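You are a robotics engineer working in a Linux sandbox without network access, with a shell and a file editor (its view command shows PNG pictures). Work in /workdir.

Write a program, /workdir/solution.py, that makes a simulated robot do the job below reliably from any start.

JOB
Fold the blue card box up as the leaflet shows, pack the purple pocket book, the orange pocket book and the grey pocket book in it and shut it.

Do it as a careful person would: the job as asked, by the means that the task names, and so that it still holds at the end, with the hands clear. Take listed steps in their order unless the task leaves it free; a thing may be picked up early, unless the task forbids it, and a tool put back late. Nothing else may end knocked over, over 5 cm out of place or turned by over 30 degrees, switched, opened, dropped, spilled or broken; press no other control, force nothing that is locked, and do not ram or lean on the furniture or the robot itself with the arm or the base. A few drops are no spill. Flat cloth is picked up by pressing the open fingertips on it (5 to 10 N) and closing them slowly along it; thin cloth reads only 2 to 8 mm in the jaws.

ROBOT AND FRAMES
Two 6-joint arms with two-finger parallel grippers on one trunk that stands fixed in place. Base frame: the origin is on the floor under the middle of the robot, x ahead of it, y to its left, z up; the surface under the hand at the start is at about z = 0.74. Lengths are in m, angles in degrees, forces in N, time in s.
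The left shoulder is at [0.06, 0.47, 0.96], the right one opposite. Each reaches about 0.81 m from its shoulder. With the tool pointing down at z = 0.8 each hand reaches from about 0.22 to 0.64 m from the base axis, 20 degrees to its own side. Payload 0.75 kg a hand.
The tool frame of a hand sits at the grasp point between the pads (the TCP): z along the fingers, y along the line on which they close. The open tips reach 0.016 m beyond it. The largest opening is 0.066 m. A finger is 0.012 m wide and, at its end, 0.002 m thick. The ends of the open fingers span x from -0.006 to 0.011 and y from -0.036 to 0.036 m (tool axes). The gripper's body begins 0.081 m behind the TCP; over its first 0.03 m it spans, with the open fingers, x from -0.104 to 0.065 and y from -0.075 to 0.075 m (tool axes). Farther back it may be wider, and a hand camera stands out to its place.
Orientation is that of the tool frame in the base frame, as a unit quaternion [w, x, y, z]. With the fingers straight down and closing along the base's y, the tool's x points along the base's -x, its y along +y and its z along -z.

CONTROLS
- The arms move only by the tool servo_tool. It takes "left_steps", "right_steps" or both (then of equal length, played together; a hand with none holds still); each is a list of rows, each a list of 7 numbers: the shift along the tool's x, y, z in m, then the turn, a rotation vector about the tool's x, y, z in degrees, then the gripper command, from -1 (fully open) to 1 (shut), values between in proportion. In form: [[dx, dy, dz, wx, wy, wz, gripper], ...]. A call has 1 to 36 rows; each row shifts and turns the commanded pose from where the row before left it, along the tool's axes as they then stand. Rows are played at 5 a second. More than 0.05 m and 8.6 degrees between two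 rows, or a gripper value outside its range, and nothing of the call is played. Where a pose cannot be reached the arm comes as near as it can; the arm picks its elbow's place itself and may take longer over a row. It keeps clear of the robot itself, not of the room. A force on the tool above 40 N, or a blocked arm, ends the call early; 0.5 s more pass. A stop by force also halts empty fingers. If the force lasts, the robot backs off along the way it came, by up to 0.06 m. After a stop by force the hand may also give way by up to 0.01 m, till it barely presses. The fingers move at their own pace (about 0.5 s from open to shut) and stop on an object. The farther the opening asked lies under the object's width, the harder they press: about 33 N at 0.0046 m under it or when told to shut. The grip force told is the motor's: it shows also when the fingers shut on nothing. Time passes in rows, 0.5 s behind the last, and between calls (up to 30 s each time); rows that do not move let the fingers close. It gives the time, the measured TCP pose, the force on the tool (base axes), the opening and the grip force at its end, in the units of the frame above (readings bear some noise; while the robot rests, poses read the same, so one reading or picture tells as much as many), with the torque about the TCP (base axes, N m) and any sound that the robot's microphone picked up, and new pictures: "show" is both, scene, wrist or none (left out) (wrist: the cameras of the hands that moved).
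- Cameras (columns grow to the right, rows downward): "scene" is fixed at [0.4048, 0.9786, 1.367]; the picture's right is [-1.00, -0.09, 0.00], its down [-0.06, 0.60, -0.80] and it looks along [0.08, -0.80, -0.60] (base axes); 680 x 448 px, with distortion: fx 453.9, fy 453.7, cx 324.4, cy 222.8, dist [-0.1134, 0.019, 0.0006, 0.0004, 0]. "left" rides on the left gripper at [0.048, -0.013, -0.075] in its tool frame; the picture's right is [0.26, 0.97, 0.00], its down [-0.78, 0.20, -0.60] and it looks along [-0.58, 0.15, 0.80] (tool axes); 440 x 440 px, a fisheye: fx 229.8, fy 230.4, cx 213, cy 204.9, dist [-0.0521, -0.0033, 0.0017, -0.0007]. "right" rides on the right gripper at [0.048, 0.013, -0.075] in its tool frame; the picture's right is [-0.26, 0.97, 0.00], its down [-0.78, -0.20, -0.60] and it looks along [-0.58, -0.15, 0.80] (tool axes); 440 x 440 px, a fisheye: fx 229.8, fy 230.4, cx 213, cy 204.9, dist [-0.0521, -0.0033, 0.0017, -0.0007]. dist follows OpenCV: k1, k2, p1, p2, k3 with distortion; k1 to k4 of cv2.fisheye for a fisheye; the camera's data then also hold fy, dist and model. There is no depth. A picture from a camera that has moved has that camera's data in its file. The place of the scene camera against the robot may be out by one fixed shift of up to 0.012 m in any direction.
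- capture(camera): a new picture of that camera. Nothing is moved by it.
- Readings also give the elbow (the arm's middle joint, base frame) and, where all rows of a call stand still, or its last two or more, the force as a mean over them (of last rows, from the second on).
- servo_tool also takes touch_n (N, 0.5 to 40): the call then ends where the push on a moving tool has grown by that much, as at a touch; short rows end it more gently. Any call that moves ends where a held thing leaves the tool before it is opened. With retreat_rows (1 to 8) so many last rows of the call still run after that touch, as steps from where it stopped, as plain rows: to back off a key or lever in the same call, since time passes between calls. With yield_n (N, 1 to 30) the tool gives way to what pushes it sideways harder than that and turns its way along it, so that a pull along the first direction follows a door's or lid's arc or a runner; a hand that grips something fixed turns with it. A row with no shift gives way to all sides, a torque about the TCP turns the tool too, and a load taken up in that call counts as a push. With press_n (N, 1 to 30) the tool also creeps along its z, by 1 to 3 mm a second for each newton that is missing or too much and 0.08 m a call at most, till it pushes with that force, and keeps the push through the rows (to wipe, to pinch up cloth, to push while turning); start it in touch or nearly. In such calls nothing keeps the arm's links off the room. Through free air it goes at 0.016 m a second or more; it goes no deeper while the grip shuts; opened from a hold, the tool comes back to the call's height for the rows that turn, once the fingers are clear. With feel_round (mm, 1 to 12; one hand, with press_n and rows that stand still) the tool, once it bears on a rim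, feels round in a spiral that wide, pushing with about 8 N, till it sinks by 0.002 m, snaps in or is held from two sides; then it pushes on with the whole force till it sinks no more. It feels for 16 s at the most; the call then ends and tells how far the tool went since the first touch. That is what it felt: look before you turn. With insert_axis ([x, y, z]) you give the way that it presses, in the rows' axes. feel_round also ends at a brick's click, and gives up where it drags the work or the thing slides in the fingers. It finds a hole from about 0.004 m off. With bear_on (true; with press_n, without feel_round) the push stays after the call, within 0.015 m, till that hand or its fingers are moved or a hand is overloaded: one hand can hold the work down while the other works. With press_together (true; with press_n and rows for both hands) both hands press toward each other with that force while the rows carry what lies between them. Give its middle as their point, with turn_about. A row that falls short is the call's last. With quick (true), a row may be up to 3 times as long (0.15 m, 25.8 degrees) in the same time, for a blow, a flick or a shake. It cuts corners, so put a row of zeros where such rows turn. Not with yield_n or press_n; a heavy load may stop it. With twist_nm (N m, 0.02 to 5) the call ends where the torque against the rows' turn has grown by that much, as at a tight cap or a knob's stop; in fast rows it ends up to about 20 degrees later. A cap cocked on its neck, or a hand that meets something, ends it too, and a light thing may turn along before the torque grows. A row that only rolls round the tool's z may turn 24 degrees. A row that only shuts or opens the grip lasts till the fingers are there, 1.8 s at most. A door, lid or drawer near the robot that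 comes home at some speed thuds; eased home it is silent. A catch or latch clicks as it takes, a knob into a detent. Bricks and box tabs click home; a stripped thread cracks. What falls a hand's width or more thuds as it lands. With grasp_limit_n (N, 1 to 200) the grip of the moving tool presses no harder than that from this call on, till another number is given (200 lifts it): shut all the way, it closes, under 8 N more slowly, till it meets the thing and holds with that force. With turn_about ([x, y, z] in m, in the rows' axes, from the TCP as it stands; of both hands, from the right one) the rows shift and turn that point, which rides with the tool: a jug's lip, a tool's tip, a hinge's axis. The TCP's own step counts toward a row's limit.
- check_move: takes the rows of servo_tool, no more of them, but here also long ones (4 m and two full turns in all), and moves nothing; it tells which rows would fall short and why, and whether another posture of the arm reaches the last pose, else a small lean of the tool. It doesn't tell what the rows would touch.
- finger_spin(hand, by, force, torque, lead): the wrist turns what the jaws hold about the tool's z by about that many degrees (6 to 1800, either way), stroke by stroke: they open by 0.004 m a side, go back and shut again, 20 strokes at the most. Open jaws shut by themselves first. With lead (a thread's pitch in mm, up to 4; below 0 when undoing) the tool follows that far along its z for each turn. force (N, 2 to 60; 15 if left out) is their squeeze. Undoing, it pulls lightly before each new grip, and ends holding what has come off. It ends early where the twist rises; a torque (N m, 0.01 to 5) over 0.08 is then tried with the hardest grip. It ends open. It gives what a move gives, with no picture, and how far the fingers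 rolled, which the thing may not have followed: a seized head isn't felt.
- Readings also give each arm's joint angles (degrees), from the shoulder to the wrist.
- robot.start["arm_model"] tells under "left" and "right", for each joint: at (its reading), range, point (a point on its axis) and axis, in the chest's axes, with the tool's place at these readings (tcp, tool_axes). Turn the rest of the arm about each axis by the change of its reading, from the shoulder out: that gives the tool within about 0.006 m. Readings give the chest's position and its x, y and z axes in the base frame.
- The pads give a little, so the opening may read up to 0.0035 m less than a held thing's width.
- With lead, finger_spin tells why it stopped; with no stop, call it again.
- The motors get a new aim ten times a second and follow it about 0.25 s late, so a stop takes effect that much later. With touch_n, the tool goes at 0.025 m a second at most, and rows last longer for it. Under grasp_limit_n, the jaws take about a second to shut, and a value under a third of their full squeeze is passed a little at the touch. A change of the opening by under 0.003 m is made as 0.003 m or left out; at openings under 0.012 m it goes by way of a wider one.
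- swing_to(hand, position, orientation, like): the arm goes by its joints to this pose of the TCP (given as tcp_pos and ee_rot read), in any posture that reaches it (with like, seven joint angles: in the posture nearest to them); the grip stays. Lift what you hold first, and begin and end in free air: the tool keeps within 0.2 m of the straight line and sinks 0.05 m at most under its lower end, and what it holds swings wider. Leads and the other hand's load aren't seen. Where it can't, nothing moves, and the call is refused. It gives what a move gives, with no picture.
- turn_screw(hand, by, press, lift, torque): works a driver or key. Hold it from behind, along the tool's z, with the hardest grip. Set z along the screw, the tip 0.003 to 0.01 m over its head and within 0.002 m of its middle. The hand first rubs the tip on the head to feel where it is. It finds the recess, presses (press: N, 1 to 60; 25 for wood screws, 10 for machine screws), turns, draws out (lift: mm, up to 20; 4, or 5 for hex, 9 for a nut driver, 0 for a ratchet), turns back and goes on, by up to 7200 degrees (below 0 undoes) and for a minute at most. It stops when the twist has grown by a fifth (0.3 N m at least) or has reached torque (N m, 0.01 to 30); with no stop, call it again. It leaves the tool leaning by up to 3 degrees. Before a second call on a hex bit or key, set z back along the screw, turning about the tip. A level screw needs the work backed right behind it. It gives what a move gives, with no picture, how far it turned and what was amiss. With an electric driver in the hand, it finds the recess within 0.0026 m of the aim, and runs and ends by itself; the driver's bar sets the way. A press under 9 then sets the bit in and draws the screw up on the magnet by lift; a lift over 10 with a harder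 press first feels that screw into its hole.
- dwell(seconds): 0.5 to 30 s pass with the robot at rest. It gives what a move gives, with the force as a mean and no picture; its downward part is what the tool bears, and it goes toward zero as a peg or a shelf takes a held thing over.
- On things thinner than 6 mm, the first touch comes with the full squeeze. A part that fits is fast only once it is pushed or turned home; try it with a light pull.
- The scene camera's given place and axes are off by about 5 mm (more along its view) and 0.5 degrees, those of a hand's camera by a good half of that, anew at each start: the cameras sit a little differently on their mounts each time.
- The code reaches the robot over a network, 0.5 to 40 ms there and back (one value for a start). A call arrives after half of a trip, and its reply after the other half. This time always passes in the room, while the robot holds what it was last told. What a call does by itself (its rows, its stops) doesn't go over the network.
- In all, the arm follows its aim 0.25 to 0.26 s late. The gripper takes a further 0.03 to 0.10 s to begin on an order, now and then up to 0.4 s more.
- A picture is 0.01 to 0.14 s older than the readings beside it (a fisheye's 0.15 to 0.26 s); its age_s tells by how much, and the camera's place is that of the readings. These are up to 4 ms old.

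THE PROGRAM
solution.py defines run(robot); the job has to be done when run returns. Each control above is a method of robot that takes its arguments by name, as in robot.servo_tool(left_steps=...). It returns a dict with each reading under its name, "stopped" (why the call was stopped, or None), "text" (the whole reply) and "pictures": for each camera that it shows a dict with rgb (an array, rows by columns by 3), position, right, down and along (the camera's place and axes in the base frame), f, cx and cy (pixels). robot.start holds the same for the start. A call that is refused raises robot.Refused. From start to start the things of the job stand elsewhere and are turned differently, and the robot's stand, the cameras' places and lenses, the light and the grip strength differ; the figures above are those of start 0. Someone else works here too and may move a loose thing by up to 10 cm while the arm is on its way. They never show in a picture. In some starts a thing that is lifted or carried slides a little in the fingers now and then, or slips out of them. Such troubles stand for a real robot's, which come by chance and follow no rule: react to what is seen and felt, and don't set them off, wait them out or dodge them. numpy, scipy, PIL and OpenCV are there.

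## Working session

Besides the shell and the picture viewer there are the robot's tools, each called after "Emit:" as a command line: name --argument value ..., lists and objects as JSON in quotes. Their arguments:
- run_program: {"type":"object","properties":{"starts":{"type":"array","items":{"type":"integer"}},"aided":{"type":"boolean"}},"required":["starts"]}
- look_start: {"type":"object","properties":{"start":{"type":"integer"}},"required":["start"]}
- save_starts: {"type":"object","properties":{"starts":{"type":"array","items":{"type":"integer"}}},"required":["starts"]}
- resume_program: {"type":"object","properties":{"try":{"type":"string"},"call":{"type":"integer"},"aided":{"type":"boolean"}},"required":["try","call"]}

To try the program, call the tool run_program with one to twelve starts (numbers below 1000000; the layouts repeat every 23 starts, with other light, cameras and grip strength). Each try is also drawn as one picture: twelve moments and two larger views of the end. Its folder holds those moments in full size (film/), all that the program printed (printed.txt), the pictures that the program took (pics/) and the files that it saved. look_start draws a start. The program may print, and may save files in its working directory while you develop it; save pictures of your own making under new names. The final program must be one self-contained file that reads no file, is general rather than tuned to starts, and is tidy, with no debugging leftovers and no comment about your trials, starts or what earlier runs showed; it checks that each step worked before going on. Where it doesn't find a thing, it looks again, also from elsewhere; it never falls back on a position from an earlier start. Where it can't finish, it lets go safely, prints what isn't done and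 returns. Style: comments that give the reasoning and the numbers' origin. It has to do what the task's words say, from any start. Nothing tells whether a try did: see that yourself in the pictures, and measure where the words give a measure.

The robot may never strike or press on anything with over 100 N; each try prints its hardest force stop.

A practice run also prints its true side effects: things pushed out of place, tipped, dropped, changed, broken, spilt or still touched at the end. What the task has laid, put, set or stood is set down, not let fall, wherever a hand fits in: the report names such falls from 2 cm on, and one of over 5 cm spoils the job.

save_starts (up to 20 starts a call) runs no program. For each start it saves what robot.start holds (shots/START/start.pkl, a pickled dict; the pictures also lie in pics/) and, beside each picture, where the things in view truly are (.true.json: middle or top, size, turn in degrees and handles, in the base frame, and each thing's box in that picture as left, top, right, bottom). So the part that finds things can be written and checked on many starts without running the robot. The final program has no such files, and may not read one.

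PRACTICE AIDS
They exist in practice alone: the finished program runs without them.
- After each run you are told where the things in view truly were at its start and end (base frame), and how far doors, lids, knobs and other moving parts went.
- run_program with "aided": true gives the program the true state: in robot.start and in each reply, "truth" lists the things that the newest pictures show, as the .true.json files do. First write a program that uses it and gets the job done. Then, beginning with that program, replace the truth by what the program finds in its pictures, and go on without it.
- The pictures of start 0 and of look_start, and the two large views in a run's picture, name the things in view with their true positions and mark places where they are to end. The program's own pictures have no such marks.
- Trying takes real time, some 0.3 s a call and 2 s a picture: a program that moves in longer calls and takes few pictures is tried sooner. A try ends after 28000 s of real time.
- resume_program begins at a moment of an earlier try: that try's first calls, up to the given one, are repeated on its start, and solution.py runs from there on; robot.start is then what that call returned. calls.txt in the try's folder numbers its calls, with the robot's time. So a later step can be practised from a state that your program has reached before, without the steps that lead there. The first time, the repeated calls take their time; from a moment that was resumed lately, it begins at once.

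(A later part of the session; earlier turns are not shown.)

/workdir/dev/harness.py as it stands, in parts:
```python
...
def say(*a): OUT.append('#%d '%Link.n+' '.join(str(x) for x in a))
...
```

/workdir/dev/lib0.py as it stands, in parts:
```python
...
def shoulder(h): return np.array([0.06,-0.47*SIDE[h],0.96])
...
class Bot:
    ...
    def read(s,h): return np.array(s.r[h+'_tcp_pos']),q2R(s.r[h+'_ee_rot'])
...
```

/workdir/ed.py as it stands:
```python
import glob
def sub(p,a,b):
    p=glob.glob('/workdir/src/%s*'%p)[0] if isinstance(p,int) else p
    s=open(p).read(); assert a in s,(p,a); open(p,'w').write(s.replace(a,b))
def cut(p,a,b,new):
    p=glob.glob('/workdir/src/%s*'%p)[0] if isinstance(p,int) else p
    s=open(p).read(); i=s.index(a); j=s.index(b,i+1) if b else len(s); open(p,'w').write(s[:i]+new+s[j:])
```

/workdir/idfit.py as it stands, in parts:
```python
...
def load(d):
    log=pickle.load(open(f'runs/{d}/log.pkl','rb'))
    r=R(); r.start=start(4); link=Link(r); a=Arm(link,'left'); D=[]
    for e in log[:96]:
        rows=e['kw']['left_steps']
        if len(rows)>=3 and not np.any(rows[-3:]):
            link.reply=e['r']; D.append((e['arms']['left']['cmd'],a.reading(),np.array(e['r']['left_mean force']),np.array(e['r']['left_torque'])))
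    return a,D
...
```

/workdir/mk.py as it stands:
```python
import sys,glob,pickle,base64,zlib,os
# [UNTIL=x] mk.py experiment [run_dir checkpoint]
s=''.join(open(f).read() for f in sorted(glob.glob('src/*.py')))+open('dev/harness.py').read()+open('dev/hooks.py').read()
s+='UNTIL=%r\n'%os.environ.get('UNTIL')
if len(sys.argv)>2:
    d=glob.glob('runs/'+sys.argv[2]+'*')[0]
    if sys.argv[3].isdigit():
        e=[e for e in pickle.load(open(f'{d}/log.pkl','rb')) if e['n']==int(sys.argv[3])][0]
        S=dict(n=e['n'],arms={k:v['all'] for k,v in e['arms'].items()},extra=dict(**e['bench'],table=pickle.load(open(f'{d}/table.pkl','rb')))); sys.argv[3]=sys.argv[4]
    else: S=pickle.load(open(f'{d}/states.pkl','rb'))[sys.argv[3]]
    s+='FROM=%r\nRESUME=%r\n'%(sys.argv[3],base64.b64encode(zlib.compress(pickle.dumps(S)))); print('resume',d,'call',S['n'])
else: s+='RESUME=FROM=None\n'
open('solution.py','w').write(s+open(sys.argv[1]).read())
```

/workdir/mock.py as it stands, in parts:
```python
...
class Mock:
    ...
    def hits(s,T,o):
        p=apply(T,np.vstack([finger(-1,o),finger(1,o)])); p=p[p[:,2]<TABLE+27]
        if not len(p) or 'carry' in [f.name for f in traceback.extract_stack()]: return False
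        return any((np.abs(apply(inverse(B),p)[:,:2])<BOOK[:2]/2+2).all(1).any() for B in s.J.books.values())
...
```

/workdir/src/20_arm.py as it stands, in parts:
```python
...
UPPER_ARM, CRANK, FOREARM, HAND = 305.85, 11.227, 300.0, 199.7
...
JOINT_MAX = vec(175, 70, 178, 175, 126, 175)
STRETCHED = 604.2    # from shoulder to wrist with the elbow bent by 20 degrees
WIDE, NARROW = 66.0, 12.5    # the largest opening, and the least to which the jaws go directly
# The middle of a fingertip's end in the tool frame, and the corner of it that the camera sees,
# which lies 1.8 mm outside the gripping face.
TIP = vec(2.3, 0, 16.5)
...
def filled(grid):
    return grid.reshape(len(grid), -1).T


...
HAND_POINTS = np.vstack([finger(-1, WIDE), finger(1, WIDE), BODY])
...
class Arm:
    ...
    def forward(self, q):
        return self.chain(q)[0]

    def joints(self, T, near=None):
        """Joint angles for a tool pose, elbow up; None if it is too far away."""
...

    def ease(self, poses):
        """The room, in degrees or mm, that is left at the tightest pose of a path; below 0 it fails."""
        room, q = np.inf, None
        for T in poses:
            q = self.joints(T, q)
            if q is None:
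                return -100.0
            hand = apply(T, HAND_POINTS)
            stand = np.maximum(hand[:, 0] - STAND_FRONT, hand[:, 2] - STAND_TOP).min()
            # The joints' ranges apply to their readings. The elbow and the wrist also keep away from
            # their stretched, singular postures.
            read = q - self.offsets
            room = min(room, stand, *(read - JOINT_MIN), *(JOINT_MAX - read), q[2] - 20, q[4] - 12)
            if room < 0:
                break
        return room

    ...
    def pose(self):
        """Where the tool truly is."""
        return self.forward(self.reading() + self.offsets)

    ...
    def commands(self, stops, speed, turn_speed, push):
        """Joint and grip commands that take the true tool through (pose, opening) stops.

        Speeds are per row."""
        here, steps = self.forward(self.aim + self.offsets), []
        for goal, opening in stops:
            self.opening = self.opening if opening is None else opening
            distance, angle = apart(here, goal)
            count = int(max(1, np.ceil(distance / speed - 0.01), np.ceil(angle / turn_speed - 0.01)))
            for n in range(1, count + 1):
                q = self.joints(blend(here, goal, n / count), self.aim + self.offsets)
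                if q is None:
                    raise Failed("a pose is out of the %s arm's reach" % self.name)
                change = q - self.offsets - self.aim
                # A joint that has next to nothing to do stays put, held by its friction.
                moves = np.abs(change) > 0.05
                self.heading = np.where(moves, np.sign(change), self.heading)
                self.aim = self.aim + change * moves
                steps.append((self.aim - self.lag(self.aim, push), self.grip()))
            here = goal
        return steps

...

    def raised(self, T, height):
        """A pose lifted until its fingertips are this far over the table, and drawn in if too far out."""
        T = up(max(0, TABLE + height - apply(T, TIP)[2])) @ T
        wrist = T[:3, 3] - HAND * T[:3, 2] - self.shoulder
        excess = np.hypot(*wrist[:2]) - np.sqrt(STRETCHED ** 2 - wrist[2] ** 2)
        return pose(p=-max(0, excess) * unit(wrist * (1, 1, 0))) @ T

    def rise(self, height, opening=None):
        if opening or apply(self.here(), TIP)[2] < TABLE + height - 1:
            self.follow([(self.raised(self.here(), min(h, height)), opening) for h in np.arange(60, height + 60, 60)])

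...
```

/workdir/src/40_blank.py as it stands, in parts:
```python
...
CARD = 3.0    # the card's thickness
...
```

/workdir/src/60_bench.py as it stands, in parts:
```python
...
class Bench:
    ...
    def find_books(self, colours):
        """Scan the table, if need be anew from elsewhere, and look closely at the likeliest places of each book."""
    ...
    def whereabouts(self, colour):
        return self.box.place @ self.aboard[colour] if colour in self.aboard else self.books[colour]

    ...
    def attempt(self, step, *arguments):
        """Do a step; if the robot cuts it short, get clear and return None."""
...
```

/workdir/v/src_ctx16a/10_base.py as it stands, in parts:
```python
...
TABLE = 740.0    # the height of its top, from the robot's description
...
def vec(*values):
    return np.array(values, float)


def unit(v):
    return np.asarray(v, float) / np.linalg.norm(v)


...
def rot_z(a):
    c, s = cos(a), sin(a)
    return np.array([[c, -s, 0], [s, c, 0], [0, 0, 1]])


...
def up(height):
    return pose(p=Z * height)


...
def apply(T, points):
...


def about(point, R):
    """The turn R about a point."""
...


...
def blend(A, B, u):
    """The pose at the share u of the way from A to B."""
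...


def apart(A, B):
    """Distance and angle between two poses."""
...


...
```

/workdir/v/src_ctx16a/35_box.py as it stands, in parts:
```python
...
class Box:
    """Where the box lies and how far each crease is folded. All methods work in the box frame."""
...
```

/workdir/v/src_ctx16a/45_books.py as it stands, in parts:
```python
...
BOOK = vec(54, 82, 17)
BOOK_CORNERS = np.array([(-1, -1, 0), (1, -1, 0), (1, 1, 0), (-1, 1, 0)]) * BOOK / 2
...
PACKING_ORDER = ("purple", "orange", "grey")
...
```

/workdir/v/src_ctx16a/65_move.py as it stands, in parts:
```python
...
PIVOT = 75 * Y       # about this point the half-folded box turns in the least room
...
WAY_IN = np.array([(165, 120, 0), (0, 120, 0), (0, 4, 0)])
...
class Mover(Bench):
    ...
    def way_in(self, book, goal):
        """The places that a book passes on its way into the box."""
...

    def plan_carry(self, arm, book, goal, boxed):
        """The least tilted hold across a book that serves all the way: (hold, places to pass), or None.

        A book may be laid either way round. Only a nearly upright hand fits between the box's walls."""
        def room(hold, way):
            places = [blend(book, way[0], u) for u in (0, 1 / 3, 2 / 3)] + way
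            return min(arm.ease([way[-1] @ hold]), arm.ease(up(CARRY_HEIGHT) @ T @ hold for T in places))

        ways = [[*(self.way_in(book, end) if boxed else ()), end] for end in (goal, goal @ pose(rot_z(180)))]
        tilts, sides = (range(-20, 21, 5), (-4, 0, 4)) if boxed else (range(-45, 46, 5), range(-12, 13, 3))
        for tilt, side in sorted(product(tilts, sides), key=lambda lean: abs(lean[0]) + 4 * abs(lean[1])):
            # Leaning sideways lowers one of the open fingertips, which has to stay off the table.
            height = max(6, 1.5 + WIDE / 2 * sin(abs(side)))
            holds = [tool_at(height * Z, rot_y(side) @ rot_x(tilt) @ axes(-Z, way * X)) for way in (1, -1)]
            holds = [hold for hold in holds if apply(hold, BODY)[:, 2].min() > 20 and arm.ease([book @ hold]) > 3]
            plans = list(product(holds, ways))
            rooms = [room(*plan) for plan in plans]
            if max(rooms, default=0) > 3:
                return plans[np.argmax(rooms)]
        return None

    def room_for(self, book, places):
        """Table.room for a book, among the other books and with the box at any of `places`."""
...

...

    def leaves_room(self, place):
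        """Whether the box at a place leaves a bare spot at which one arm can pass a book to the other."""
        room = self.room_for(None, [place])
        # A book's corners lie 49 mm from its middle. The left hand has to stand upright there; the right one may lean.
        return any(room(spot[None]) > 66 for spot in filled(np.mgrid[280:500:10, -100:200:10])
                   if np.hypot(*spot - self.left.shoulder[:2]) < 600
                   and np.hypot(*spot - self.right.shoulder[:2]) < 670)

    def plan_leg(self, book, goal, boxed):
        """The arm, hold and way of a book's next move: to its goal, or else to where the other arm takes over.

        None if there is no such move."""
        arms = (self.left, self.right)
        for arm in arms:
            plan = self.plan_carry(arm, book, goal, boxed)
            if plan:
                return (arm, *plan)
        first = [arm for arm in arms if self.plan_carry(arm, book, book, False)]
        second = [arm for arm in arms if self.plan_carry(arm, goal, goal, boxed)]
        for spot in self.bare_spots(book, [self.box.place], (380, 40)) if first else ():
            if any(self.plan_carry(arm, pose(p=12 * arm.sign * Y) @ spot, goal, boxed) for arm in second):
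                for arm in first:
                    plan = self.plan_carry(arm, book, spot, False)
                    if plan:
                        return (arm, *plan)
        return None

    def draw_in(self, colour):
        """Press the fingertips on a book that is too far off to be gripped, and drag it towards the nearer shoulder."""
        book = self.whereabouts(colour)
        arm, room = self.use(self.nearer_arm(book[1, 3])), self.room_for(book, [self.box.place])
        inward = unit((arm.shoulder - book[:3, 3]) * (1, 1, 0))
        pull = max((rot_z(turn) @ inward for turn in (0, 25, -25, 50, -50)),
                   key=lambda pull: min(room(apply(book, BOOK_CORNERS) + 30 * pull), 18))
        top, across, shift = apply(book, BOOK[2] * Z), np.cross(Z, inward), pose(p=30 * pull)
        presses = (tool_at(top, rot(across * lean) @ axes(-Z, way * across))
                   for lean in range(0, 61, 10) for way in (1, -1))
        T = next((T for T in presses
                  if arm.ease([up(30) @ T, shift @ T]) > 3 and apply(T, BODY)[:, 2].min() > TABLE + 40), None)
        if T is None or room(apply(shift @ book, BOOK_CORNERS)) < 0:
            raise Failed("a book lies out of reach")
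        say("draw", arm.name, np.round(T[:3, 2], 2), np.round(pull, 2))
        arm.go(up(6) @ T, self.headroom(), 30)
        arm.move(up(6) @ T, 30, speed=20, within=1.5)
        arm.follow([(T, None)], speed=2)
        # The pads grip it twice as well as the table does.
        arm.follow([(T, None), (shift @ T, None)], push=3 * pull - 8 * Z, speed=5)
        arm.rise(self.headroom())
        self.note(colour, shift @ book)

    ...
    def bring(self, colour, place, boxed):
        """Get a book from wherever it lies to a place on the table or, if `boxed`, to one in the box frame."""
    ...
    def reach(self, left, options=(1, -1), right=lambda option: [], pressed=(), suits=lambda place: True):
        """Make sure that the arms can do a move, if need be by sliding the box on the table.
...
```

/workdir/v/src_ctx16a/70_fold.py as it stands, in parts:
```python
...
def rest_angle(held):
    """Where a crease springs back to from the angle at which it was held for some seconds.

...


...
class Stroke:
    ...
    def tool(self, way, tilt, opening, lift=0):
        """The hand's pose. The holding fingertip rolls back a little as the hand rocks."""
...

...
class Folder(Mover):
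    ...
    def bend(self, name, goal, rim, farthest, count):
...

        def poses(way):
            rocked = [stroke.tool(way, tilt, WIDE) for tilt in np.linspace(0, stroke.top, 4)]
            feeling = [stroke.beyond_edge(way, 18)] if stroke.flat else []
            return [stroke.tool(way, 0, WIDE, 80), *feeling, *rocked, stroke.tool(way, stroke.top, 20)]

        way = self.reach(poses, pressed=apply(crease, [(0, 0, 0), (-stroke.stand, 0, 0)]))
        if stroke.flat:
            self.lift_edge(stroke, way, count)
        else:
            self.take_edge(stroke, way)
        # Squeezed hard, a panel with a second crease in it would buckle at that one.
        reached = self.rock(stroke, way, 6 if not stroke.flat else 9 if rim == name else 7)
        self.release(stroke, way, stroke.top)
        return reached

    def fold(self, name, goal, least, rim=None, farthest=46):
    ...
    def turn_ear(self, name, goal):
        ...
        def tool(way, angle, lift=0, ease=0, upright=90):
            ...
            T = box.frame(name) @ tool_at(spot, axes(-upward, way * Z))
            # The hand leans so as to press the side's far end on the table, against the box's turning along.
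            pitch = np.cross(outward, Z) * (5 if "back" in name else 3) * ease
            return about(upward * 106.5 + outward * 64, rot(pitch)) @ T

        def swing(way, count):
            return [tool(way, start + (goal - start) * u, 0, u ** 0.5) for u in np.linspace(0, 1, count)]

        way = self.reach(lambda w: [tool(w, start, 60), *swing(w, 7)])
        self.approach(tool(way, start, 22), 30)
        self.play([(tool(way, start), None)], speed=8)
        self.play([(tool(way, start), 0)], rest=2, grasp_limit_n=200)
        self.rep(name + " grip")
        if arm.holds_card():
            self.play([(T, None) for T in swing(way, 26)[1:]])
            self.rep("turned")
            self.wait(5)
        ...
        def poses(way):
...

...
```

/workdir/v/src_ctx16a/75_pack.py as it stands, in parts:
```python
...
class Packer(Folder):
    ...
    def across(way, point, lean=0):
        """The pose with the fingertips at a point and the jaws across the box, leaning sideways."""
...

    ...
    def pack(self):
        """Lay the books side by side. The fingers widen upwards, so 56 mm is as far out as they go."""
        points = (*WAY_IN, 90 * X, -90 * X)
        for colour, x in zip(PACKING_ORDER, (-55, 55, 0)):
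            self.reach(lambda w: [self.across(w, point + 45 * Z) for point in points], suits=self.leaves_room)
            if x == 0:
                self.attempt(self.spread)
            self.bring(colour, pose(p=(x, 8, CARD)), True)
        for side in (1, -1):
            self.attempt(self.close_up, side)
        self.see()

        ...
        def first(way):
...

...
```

View /workdir/runs/103_start95/film.png

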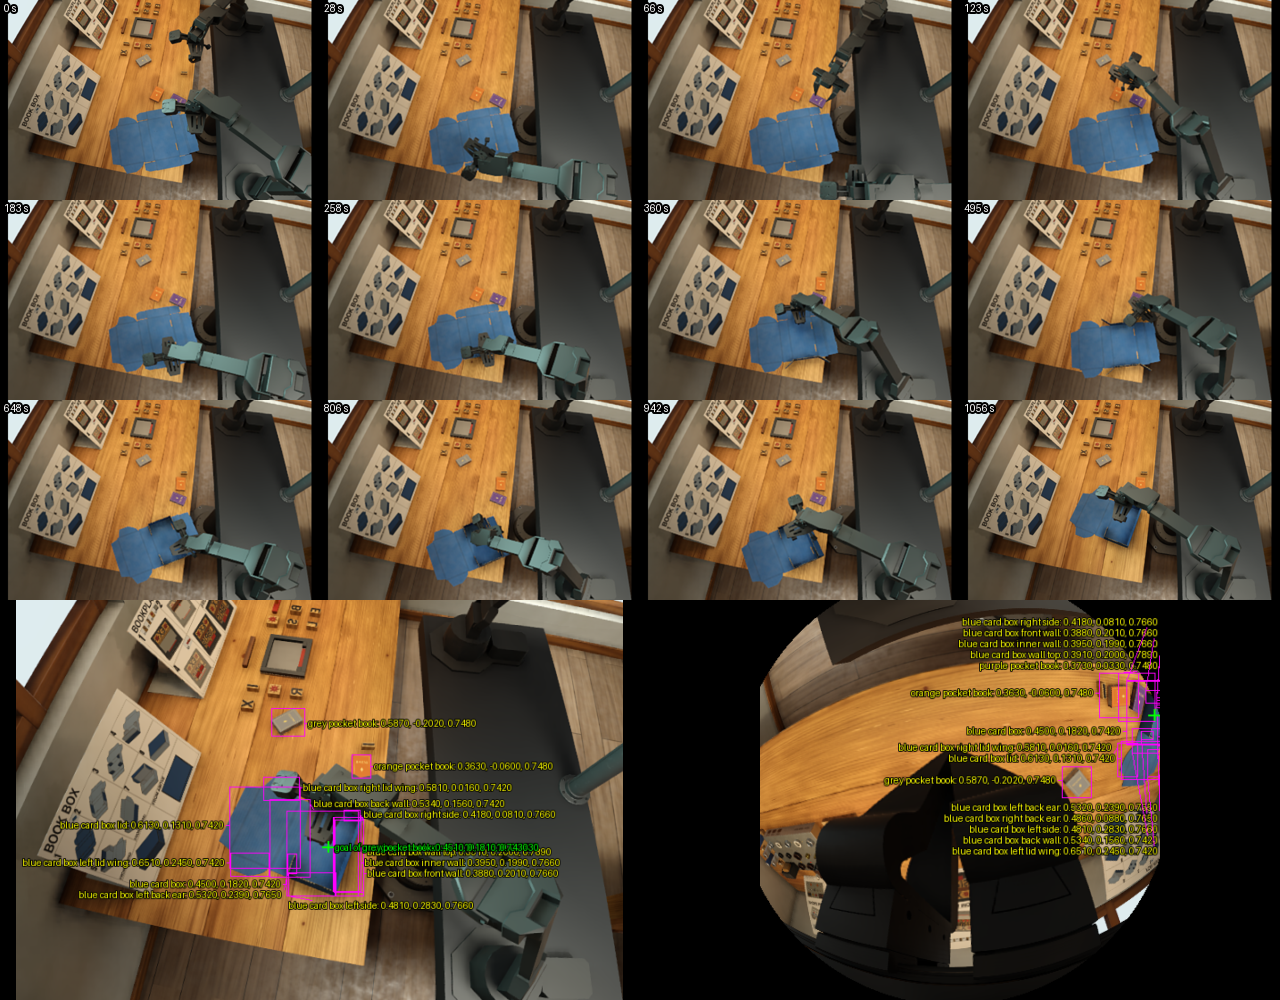

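```bash
cd /workdir; cat mock.py; head -3 v/mock.txt | cut -c1-600; cat dev/f2.py
```

```text
# kinematic dry run: no physics, no pictures
exec(open('L.py').read())
import sys
exec(open('dev/hooks.py').read()); RESUME=FROM=UNTIL=None; exec(open(sys.argv[1]).read())
Arm.lag=lambda self,q,h=0: np.zeros(6)
class Mock:
    def __init__(s,i):
        s.start=dict(start(i%23)); s.i=i; s.t=0; s.warn=[]; s.calls=0; s.pics=0
    def servo_tool(s,**kw):
        s.calls+=1; r=dict(stopped=None,text='heard: click, click')
        for n in ('left','right'):
            if n+'_steps' not in kw: continue
            arm=s.link.arms[n]; q=arm.reading(); T=arm.forward(q); rows=kw[n+'_steps']; assert 0<len(rows)<=36; s.t+=len(rows)/5+.5
            for row in rows:
                T=T@pose(rot(row[3:6]),np.array(row[:3])*1000); q=arm.joints(T,q); hand=apply(T,HAND_POINTS)
                bad=[k for k,b in dict(limit=(q<JOINT_MIN).any() or (q>JOINT_MAX).any(),stand=np.maximum(hand[:,0]-172,hand[:,2]-838).min()<0,table=hand[40:,2].min()<745,sing=abs(q[4])<5,thing=s.hits(T,(1-row[6])*33)).items() if b]
                if bad:
                    w=n[0]+':'+bad[0]+'@'+'/'.join(f.name for f in traceback.extract_stack()[-9:-4] if f.name not in('<lambda>','attempt','main'))
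                    if w not in s.warn: s.warn.append(w)
            o=(1-rows[-1][6])*33; st=[f.name for f in traceback.extract_stack()]
            if kw.get('grasp_limit_n') in (7,9) or abs(o-56)<1e-3: o+=8
            if o<1: o=53 if 'carry' in st else 8.3 if 'roll' in st or 'slide' in st or 'seat_tabs' in st else 2
            r.update({n+'_grasp_force':0,n+'_joint angles':np.insert(q,2,0),n+'_tcp_pos':T[:3,3]/1000,n+'_opening':o/1000})
        return r
    def hits(s,T,o):
        p=apply(T,np.vstack([finger(-1,o),finger(1,o)])); p=p[p[:,2]<TABLE+27]
        if not len(p) or 'carry' in [f.name for f in traceback.extract_stack()]: return False
        return any((np.abs(apply(inverse(B),p)[:,:2])<BOOK[:2]/2+2).all(1).any() for B in s.J.books.values())
    def dwell(s,seconds): s.t+=seconds; return dict(text='',stopped=None)
def look(self): self.link.robot.pics+=1; self.link.robot.t+=1; return self
Arm.look=look
def find_things(self):
    r=self.link.robot; r.link=self.link; r.J=self; table,place,books=pickle.load(open('v/tables2.pkl','rb'))[r.i]
    self.box=Box(place); r.books=dict(books)
    self.use(self.left).park()
    for a in (self.left,self.right): self.survey(self.use(a),place)
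    self.find_books(PACKING_ORDER)
    t=self.table=Table.__new__(Table); t.__dict__.update(table)
STEPS=(("find",find_things),)+STEPS[1:]
find_cut_edge=lambda *a:88
match_blank=lambda c,*a:(1,None); fit_blank=lambda *a:(0,0,0)
match_box=lambda c,box,*a:(box,1+box.angles['lid']/1000); fit_box=lambda c,box,*a:(box,99)
def find_book(c,colour,frame,reach):
    B=c.link.robot.books[colour]; J=c.link.robot.J
    return (J.whereabouts(colour) if J.table else B),0.9
Bench.check_box=Bench.check_book=Bench.rep=lambda *a,**k:None
Bench.mark=lambda s,n:say(n)
for i in (list(map(int,sys.argv[2:])) or range(23)):
    r=Mock(i); OUT.clear(); t0=time.time(); err=''
    try: main(r)
    except Failed as e: err='FAILED '+str(e)+' '+'/'.join(f.name for f in traceback.extract_tb(sys.exc_info()[2])[2:])
    out=' '.join(w[1][:2]+w[2][0] if w[1]=='carry' else '>'+','.join(str(round(float(x))) for x in re.findall(r'-?[\d.]+',' '.join(w[2:]))) if w[1]=='slide' else w[1][:3] for w in map(str.split,OUT) if w[1] not in PACKING_ORDER+('SOUND',))
    out=re.sub('fou |sid |inn |fro |rol |loc cal cal cal ','',out)
    print(i,'%ds c%d'%(r.t,time.time()-t0),out,*r.warn,err,flush=True)
0 1353s c11 ear cal cal >405,192,-99 loc >416,235,-122 cal cal cal cal cal pac >356,295,-122 >402,343,-167 fla >346,238,-77 shu 
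2 1293s c5 >429,255,-82 ear >398,199,-97 cal loc >403,248,-112 cal cal car cal cal pac >343,293,-112 >324,255,-82 fla >341,215,-74 shu 
8 1511s c7 >459,67,67 >449,50,52 >466,96,89 >463,115,104 >459,112,67 car >414,56,149 >377,82,179 ear >362,127,179 >382,81,-113 loc >347,173,-128 car cal car cal car cal >337,156,-113 pac >308,210,-136 >288,108,-76 fla >300,22,-53 shu 
def main(robot):
    J=revive(robot,Packer) if RESUME else Packer(robot); go=not RESUME; BENCH.append(J)
    for name,(_,f) in zip('found sides ears locked packed flap shut'.split(),STEPS):
        if go:
            f(J); J.mark(name)
            if name==UNTIL: return
        go=go or name=={'front':'ears','rolled':'ears','left side':'found','right side':'found'}.get(FROM,FROM)
    J.get_clear(); J.left.park(); J.right.park()
```

```bash
cd /workdir; cat > /tmp/e.py <<'E'
from ed import *
cut(65,"    def leaves_room(","    def plan_leg(",'''    def leaves_room(self, place, colour):
        """Whether the box at a place leaves a bare spot at which one arm can pass a book to the other."""
        room = self.room_for(self.books.get(colour), [place])
        # A book's corners lie 49 mm from its middle. The left hand has to stand upright there; the right one may lean.
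        return any(room(spot[None]) > 66 for spot in filled(np.mgrid[280:500:10, -100:200:10])
                   if self.left.radius(spot) < UPRIGHT_REACH and self.right.radius(spot) < UPRIGHT_REACH + 70)

''')
sub(20,"""STRETCHED = 604.2    # from shoulder to wrist with the elbow bent by 20 degrees
""","""STRETCHED = 604.2    # from shoulder to wrist with the elbow bent by 20 degrees
UPRIGHT_REACH = 600.0    # how far from the shoulder an upright hand then gets, just over the table
""")
sub(20,"""    def ease(self, poses):
""",'''    def radius(self, point):
        """How far a point is from the shoulder, seen from above."""
        return np.hypot(*(point[:2] - self.shoulder[:2]))

    def ease(self, poses):
''')
cut(75,"        points = (*WAY_IN","        for side in (1, -1):\n            self.attempt(self.close_up",'''        def poses(way):
            return [self.across(way, point + 45 * Z) for point in (*WAY_IN, 90 * X, -90 * X)]

        waiting = list(PACKING_ORDER)
        for x in (-55, 55, 0):
            try:
                self.reach(poses, suits=lambda place: self.leaves_room(place, waiting[0]))
            except Failed:
                # Books take up all the room between the arms, so those that need no passing on go first.
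                self.reach(poses)
                waiting.sort(key=lambda colour: self.left.radius(self.whereabouts(colour)[:3, 3]) > UPRIGHT_REACH)
            if x == 0:
                self.attempt(self.spread)
            self.bring(waiting.pop(0), pose(p=(x, 8, CARD)), True)
''')
s=open('mock.py').read()
s=s.replace("for i in (list(map(int,sys.argv[2:])) or range(23)):\n    r=Mock(i);","""def drift(c,box,*a):
    r=c.link.robot; J=r.J
    if r.rng is None: return box,99
    g=r.rng; st=[f.name for f in traceback.extract_stack()]; s=2 if 'reach' in st or 'keep_off' in st else 5
    return Box(box.place@about(PIVOT,rot_z(g.normal(0,s/3)))@pose(p=(*g.normal(0,s,2),0)),box.angles),99
fit_box=drift
def find_book(c,colour,frame,reach):
    r=c.link.robot; B=r.books[colour]; J=r.J; g=r.rng
    if not J.table: return B,0.9
    B=J.whereabouts(colour)
    if g is not None and colour in J.books and r.moved<2 and g.random()<0.2:
        room=J.room_for(B,[J.box.place])
        for _ in range(20):
            N=pose(p=rot_z(g.uniform(0,360))@X*g.uniform(40,100))@B@pose(rot_z(g.uniform(-25,25)))
            if room(apply(N,BOOK_CORNERS))>8: r.moved+=1; say('MOVED'); return N,0.9
    return B,0.9
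for i in (list(map(int,sys.argv[2:])) or range(23)):
    r=Mock(i%1000); r.rng=np.random.default_rng(i) if i>=1000 else None; r.moved=0;""")
s=s.replace("    self.find_books(PACKING_ORDER)\n","    if r.rng:\n        for a in (self.left,self.right): a.offsets=r.rng.normal(0,1,6)*vec(.3,.3,.3,2.3,1.7,2.3)\n    self.find_books(PACKING_ORDER)\n")
s=s.replace("hand=apply(T,HAND_POINTS)","Tt=arm.forward(q+arm.offsets); hand=apply(Tt,HAND_POINTS)").replace("s.hits(T,","s.hits(Tt,")
open('mock.py','w').write(s)
E
PYTHONPATH=. python3 /tmp/e.py
cat > mk_rand.sh <<'E'
A=""; B=""
for s in "$@"; do for i in 0 2 8 11 12 19 21 24 27 31 33 35 45 48 49 51; do A="$A $((s*1000+i))"; done; for i in 52 53 55 57 59 60 61 62 63 64 65 66 67 68 69 80 83; do B="$B $((s*1000+i))"; done; done
(python3 mock.py dev/f2.py $A > v/m1.txt 2>&1 & python3 mock.py dev/f2.py $B > v/m2.txt 2>&1; wait); cat v/m1.txt v/m2.txt | sed -E 's/(lef|rig|ove) //g' > v/mock.txt
E
time sh mk_rand.sh 1 2 3; grep -c . v/mock.txt; grep -E "FAILED|Traceback|Error|@" v/mock.txt | cut -c1-420
```

```text
99
2000 1541s c11 ear MOV dra cal MOV car cal >425,180,-100 loc >411,203,-112 >420,223,-128 cal cal cal cal cal cal cal cal cal cal pac >328,260,-139 >364,302,-171 fla >343,194,-74 shu l:thing@make_way/bring/draw_in/ml:thing@reach/make_way/bring/draw_in 
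1061 1370s c8 >398,299,-53 ear cal >399,267,-51 >381,199,-96 loc >377,256,-97 MOV MOV dra car cal cal cal cal pac >317,253,-96 >342,219,-68 fla pus shu l:thing@pack/bring/draw_in/ml:thing@pack/bring/draw_in 
1080 1486s c8 >382,355,-110 >405,369,-130 >385,320,-99 ear >428,267,-82 cal car >423,196,-105 loc >436,246,-125 cal car cal cal cal cal car cal pac >357,291,-127 >439,323,178 fla >342,228,-80 shu r:limit@make_way/bring/carry r:limit@bring/carry/mr:limit@reach/make_way/bring/carry r:limit@make_way/bring/carry/rise r:limit@bring/inspect/view_from/go/travel 
2060 1363s c6 >468,294,60 ear >431,278,23 >381,234,-99 MOV cal loc cal cal dra car MOV cal car cal pac >330,279,-98 >359,202,-61 fla >338,184,-68 shu r:thing@pack/bring/draw_in/mr:thing@pack/bring/draw_in 
3060 1400s c6 >443,278,50 ear >415,281,26 >389,230,-71 >388,208,-101 MOV cal loc cal >388,245,-106 dra car cal cal cal car cal pac >335,280,-110 >347,217,-67 fla shu r:thing@pack/bring/draw_in/mr:thing@pack/bring/draw_in 
3083 1450s c8 >463,274,56 ear >431,292,27 car MOV car MOV car >339,88,-45 loc >321,157,-44 car cal car cal car cal cal cal pac fla >331,185,-70 shu r:limit@pack/bring/carry r:limit@bring/carry/mr:limit@pack/bring/carry/rise r:limit@pack/bring/inspect/view_from r:limit@view_from/use/park/go/rise r:limit@view_from/use/park/go/travel 
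real	6m16.873s
user	11m54.066s
sys	0m2.696s
```

```bash
cd /workdir; sed -i 's/if w not in s.warn: s.warn.append(w)/if w not in s.warn: s.warn.append(w); bad[0]=="limit" and s.warn.append(str(q.round())+str(arm.offsets.round(1)))/' mock.py; sed -i "s/if not len(p) or 'carry' in \[f.name for f in traceback.extract_stack()\]/if not len(p) or {'carry','draw_in'}\&{f.name for f in traceback.extract_stack()}/" mock.py; python3 mock.py dev/f2.py 1080 3083 | cut -c1-900
```

```text
1080 1486s c8 ove lef ove rig >382,355,-110 rig >405,369,-130 rig >385,320,-99 lef lef ear >428,267,-82 ove ove cal car >423,196,-105 loc >436,246,-125 cal car cal cal cal cal car cal pac >357,291,-127 ove ove >439,323,178 ove fla >342,228,-80 shu r:limit@make_way/bring/carry [  57.   52.   60.    2.   49. -182.][-0.4  0.2 -0.2 -1.5 -1.   1. ] r:limit@bring/carry/move [  49.   46.   73.    8.   81. -345.][-0.4  0.2 -0.2 -1.5 -1.   1. ] r:limit@reach/make_way/bring/carry [  49.   49.   73.    8.   78. -345.][-0.4  0.2 -0.2 -1.5 -1.   1. ] r:limit@make_way/bring/carry/rise [  49.   46.   73.    8.   81. -345.][-0.4  0.2 -0.2 -1.5 -1.   1. ] r:limit@bring/inspect/view_from/go/travel [  49.   39.   71.    7.   89. -337.][-0.4  0.2 -0.2 -1.5 -1.   1. ] 
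3083 1450s c8 ove rig ove lef rig rig lef >463,274,56 lef ear >431,292,27 ove ove car MOV car MOV car >339,88,-45 loc >321,157,-44 car cal car cal car cal cal cal pac ove ove ove fla >331,185,-70 shu r:limit@pack/bring/carry [ 53.  51.  58.  -0.  70. 176.][0.2 0.2 0.2 0.3 0.1 0.4] r:limit@bring/carry/move [ 54.  59.  45.  -0.  75. 204.][0.2 0.2 0.2 0.3 0.1 0.4] r:limit@pack/bring/carry/rise [ 54.  59.  45.  -0.  75. 204.][0.2 0.2 0.2 0.3 0.1 0.4] r:limit@pack/bring/inspect/view_from [ 54.  53.  39.  -0.  88. 204.][0.2 0.2 0.2 0.3 0.1 0.4] r:limit@view_from/use/park/go/rise [ 54.  52.  36.  -0.  92. 204.][0.2 0.2 0.2 0.3 0.1 0.4] r:limit@view_from/use/park/go/travel [ 52.  52.  24.  -0. 104. 195.][0.2 0.2 0.2 0.3 0.1 0.4] 
```

```bash
cd /workdir; cat > /tmp/e.py <<'E'
from ed import *
sub(65,"""        ways = [[*(self.way_in(book, end) if boxed else ()), end] for end in (goal, goal @ pose(rot_z(180)))]
""","""        # A half turn is ruled out, since the wrist might take it the other way round than planned.
        ends = [end for end in (goal, goal @ pose(rot_z(180))) if apart(book, end)[1] < 172]
        ways = [[*(self.way_in(book, end) if boxed else ()), end] for end in ends]
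""")
E
PYTHONPATH=. python3 /tmp/e.py; python3 mock.py dev/f2.py 1080 3083 | cut -c1-900; time sh mk_rand.sh 4 5 6 7; grep -c . v/mock.txt; grep -E "FAILED|Traceback|Error|@" v/mock.txt | cut -c1-420
```

```text
1080 1466s c8 ove lef ove rig >382,355,-110 rig >405,369,-130 rig >385,320,-99 lef lef ear >428,267,-82 ove ove cal car >423,196,-105 loc >436,246,-125 cal car cal cal cal cal car cal pac >357,291,-127 ove ove >439,323,178 ove fla >342,228,-80 shu 
3083 1454s c8 ove rig ove lef rig rig lef >463,274,56 lef ear >431,292,27 ove ove car MOV car MOV car >339,88,-45 loc >321,157,-44 car cal car cal car cal cal cal pac ove ove ove fla >331,185,-70 shu 
132
4031 654s c3 >460,67,67 >444,65,57 >437,96,78 >427,116,56 car >419,-23,34 >389,-35,10 >418,-27,-28 FAILED a pose is out of the left arm's reach fold_ears/fold_ear/attempt/turn_ear/play/follow/commands
5024 1470s c8 >396,306,-65 ear >431,311,-66 MOV dra cal >368,190,-88 loc >371,246,-91 MOV cal car cal cal cal cal cal cal cal cal pac >335,290,-93 fla >337,229,-77 shu l:limit@reach/make_way/bring/draw_in [36. 70. 35. -2. 36. -1.][ 0.3  0.2 -0.3  2.1 -1.1  1.3] 
6008 587s c2 >459,67,67 >454,138,81 car >421,-20,31 >368,-28,0 >407,-34,-30 FAILED a pose is out of the left arm's reach fold_ears/fold_ear/attempt/turn_ear/play/follow/commands
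real	8m24.952s
user	15m38.920s
sys	0m3.684s
```

```bash
cd /workdir; cat > /tmp/e.py <<'E'
from ed import *
sub(70,"way = self.reach(lambda w: [tool(w, start, 60), *swing(w, 7)])","way = self.reach(lambda w: [tool(w, start, 60), *swing(w, 7), tool(w, rest_angle(goal), upright=97)])")
sub(65,"if arm.ease([up(30) @ T, shift @ T]) > 3","if arm.ease([up(30) @ T, T, shift @ T]) > 3")
cut(20,"    def raised(self, T, height):","    def rise(",'''    def drawn_in(self, T):
        """A pose that is too far out, shifted towards the shoulder until the arm reaches it."""
        wrist = T[:3, 3] - HAND * T[:3, 2] - self.shoulder
        excess = np.hypot(*wrist[:2]) - np.sqrt(STRETCHED ** 2 - wrist[2] ** 2)
        return pose(p=-max(0, excess) * unit(wrist * (1, 1, 0))) @ T

    def raised(self, T, height):
        """A pose lifted until its fingertips are this far over the table."""
        return self.drawn_in(up(max(0, TABLE + height - apply(T, TIP)[2])) @ T)

''')
sub(20,"q = self.joints(blend(here, goal, n / count), self.aim + self.offsets)","q = self.joints(self.drawn_in(blend(here, goal, n / count)), self.aim + self.offsets)")
E
PYTHONPATH=. python3 /tmp/e.py; python3 mock.py dev/f2.py 4031 5024 6008 | cut -c1-900; time sh mk_rand.sh 8 9 10 11; grep -c . v/mock.txt; grep -E "FAILED|Traceback|Error|@" v/mock.txt | cut -c1-420
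```

```text
4031 1515s c7 >460,67,67 ove rig >444,65,57 ove lef >437,96,78 rig rig lef >427,116,56 car >405,57,146 >371,84,175 lef ear ove ove >373,67,-118 loc >311,171,-116 car MOV cal cal car cal car MOV cal cal pac >291,213,-127 ove ove >261,163,-96 ove fla >324,125,-61 shu 
5024 643s c4 ove lef ove rig rig >396,306,-65 rig lef lef ear >431,311,-66 ove ove MOV FAILED a book lies out of reach lock_front/attempt/roll/hold/reach/make_way/bring/attempt/draw_in
6008 1475s c7 >459,67,67 ove rig >454,138,81 ove lef rig rig lef car >433,50,151 >383,72,-172 lef ear ove >343,120,-177 ove >376,88,-115 loc >341,177,-124 car cal MOV car MOV cal car cal >339,172,-120 pac >296,203,-142 ove ove >267,124,-85 ove fla >322,60,-59 pus shu 
132
real	8m52.281s
user	16m52.026s
sys	0m4.397s
```

```bash
cd /workdir; sed -i "s/say('MOVED'); return/say('MOVED'); r.last=N[:2,3].round(); return/; s/except Failed as e: err='FAILED '+str(e)/except Failed as e: err='FAILED '+str(getattr(r,'last',''))+str(e)/" mock.py; python3 mock.py dev/f2.py 5024 | cut -c1-900; grep -h -o -E "draw (left|right).*" runs/09[7-9]*/out.txt runs/10*/out.txt | head; python3 - <<'E'
import pickle,numpy as np
T=pickle.load(open('/workdir/v/tables2.pkl','rb'))
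R=[]
for k,(t,p,b) in T.items():
    for c,B in b.items():
        x,y=B[:2,3]; R.append((round(np.hypot(x-60,abs(y)-470)),k,c,round(x),round(y)))
print(sorted(R)[-12:])
E
```

```text
5024 643s c4 ove lef ove rig rig >396,306,-65 rig lef lef ear >431,311,-66 ove ove MOV FAILED [648.  39.]a book lies out of reach lock_front/attempt/roll/hold/reach/make_way/bring/attempt/draw_in
draw right [ 0.27  0.2  -0.94] [-0.8 -0.6  0. ]
draw right [ 0.14  0.1  -0.98] [-0.8 -0.6  0. ]
[(632, 55, 'orange', 619, -175), (634, 61, 'purple', 539, -54), (634, 66, 'purple', 506, 19), (638, 59, 'purple', 552, 64), (638, 83, 'orange', 570, -88), (639, 60, 'orange', 572, -87), (650, 0, 'purple', 609, 122), (651, 69, 'purple', 610, 122), (655, 2, 'purple', 523, 6), (656, 48, 'purple', 523, 5), (675, 24, 'orange', 549, -5), (688, 24, 'purple', 635, 92)]
```

```bash
cd /workdir; cat > /tmp/e.py <<'E'
from ed import *
sub(65,"""        top, across, shift = apply(book, BOOK[2] * Z), np.cross(Z, inward), pose(p=30 * pull)
""","""        # This far from its middle, both fingertips are still on the cover, however it is turned.
        top, across, shift = apply(book, BOOK[2] * Z) + 12 * inward, np.cross(Z, inward), pose(p=30 * pull)
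""")
E
PYTHONPATH=. python3 /tmp/e.py; python3 mock.py dev/f2.py 5024 | cut -c1-900; python3 mk.py dev/f2.py 103_start95 locked; tail -2 runs/103_start95/calls.txt
```

```text
5024 1471s c8 ove lef ove rig rig >396,306,-65 rig lef lef ear >431,311,-66 ove ove MOV dra cal >368,190,-88 loc >371,246,-91 MOV cal car cal cal cal cal cal cal cal cal pac ove >335,290,-93 ove ove fla >337,229,-77 shu 
resume runs/103_start95 call 599
598 1054.8 s servo_tool
599 1055.5 s servo_tool
```

Emit:
resume_program --try "103_start95" --call 599 --aided true

```text
start 95: the program ran to its end; ended at 1733 s after 381 calls; force stops 0; side effects: none; picture: runs/104_start95/film.png
truly, at the start (base frame, m): blue card box middle [0.443, 0.251, 0.741], turned -75.0 degrees; purple pocket book middle [0.375, 0.045, 0.748], turned 65.0 degrees; blue card box inside top [0.445, 0.251, 0.743], turned -75.0 degrees; orange pocket book middle [0.491, 0.015, 0.748], turned 159.0 degrees; grey pocket book middle [0.587, -0.202, 0.748], turned 128.0 degrees; letter i block middle [0.343, -0.133, 0.752], turned -86.0 degrees; blue card box front wall middle [0.358, 0.227, 0.741], turned to -0.0 degrees (shut 90.0, open 0.0); blue card box wall top middle [0.332, 0.22, 0.741], turned to -0.0 degrees (shut 90.0, open 0.0); blue card box inner wall middle [0.306, 0.213, 0.741], turned to -0.0 degrees (shut 90.0, open 0.0); blue card box left front ear middle [0.322, 0.353, 0.741], turned to -0.0 degrees (shut 90.0, open 0.0); blue card box right front ear middle [0.391, 0.101, 0.741], turned to -0.0 degrees (shut 90.0, open 0.0); blue card box left side middle [0.409, 0.377, 0.741], turned to 0.0 degrees (shut 90.0, open 0.0); blue card box right side middle [0.478,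 0.125, 0.741], turned to 0.0 degrees (shut 90.0, open 0.0); blue card box back wall middle [0.528, 0.274, 0.741], turned to -0.0 degrees (shut 90.0, open 0.0); blue card box left back ear middle [0.493, 0.4, 0.741], turned to 0.0 degrees (shut 90.0, open 0.0); blue card box right back ear middle [0.562, 0.148, 0.741], turned to 0.0 degrees (shut 90.0, open 0.0)
truly, at the end (base frame, m): blue card box inside top [0.412, 0.235, 0.743], turned -78.0 degrees; blue card box left side middle [0.389, 0.339, 0.766], turned to 90.4 degrees (shut 90.0, open 0.0); blue card box left lid wing middle [0.394, 0.335, 0.769], turned to 90.4 degrees (shut 90.0, open 0.0); blue card box wall top middle [0.351, 0.222, 0.789], turned to 95.0 degrees (shut 90.0, open 0.0); blue card box lid middle [0.417, 0.236, 0.787], turned to 94.8 degrees (shut 90.0, open 0.0); blue card box front wall middle [0.348, 0.221, 0.766], turned to 89.5 degrees (shut 90.0, open 0.0); blue card box inner wall middle [0.354, 0.223, 0.765], turned to 85.0 degrees (shut 90.0, open 0.0); blue card box back wall middle [0.474, 0.248, 0.766], turned to 87.5 degrees (shut 90.0, open 0.0); letter r block middle [0.568, -0.304, 0.752], turned -94.0 degrees; iron type frame middle [0.614, -0.459, 0.75], turned -95.0 degrees; letter i block middle [0.343, -0.133, 0.752], turned -86.0 degrees
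truly, parts that move: blue card box front wall turns from 90 (shut) to 0 (open) degrees: -0 at the start, -1 to 89.9 on the way, 89.5 at the end; blue card box wall top turns from 90 (shut) to 0 (open) degrees: -0 at the start, -0 to 141.8 on the way, 95 at the end; blue card box inner wall turns from 90 (shut) to 0 (open) degrees: -0 at the start, -1.1 to 108.9 on the way, 85 at the end; blue card box left front ear turns from 90 (shut) to 0 (open) degrees: -0 at the start, -68.1 to 149.5 on the way, 89.6 at the end; blue card box right front ear turns from 90 (shut) to 0 (open) degrees: -0 at the start, -72.2 to 151.3 on the way, 89.6 at the end; blue card box left side turns from 90 (shut) to 0 (open) degrees: 0 at the start, 0 to 157.6 on the way, 90.4 at the end; blue card box right side turns from 90 (shut) to 0 (open) degrees: 0 at the start, 0 to 159 on the way, 90.7 at the end; blue card box back wall turns from 90 (shut) to 0 (open) degrees: -0 at the start, -0.6 to 90.5 on the way, 87.5 at the end
```

```bash
cd /workdir; grep -E "Traceback|checkpoint|Stopped|pushed" runs/104_start95/out.txt; python3 fin.py; wc -l solution.py; cp solution.py v/final_d.py; cp -r src v/src_ctx16b; grep -n -E "say\(|\.rep\(|mark\(|check_|truth|open\(|pickle" solution.py; python3 -m pyflakes solution.py 2>&1 | head
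```

```text
#720 checkpoint packed
#898 checkpoint flap
#975 pushed 55
#978 checkpoint shut
2324 lines; (120, 0) (130, 0) (140, 0) (150, 0)
2323 solution.py
python3.13: No module named pyflakes
```

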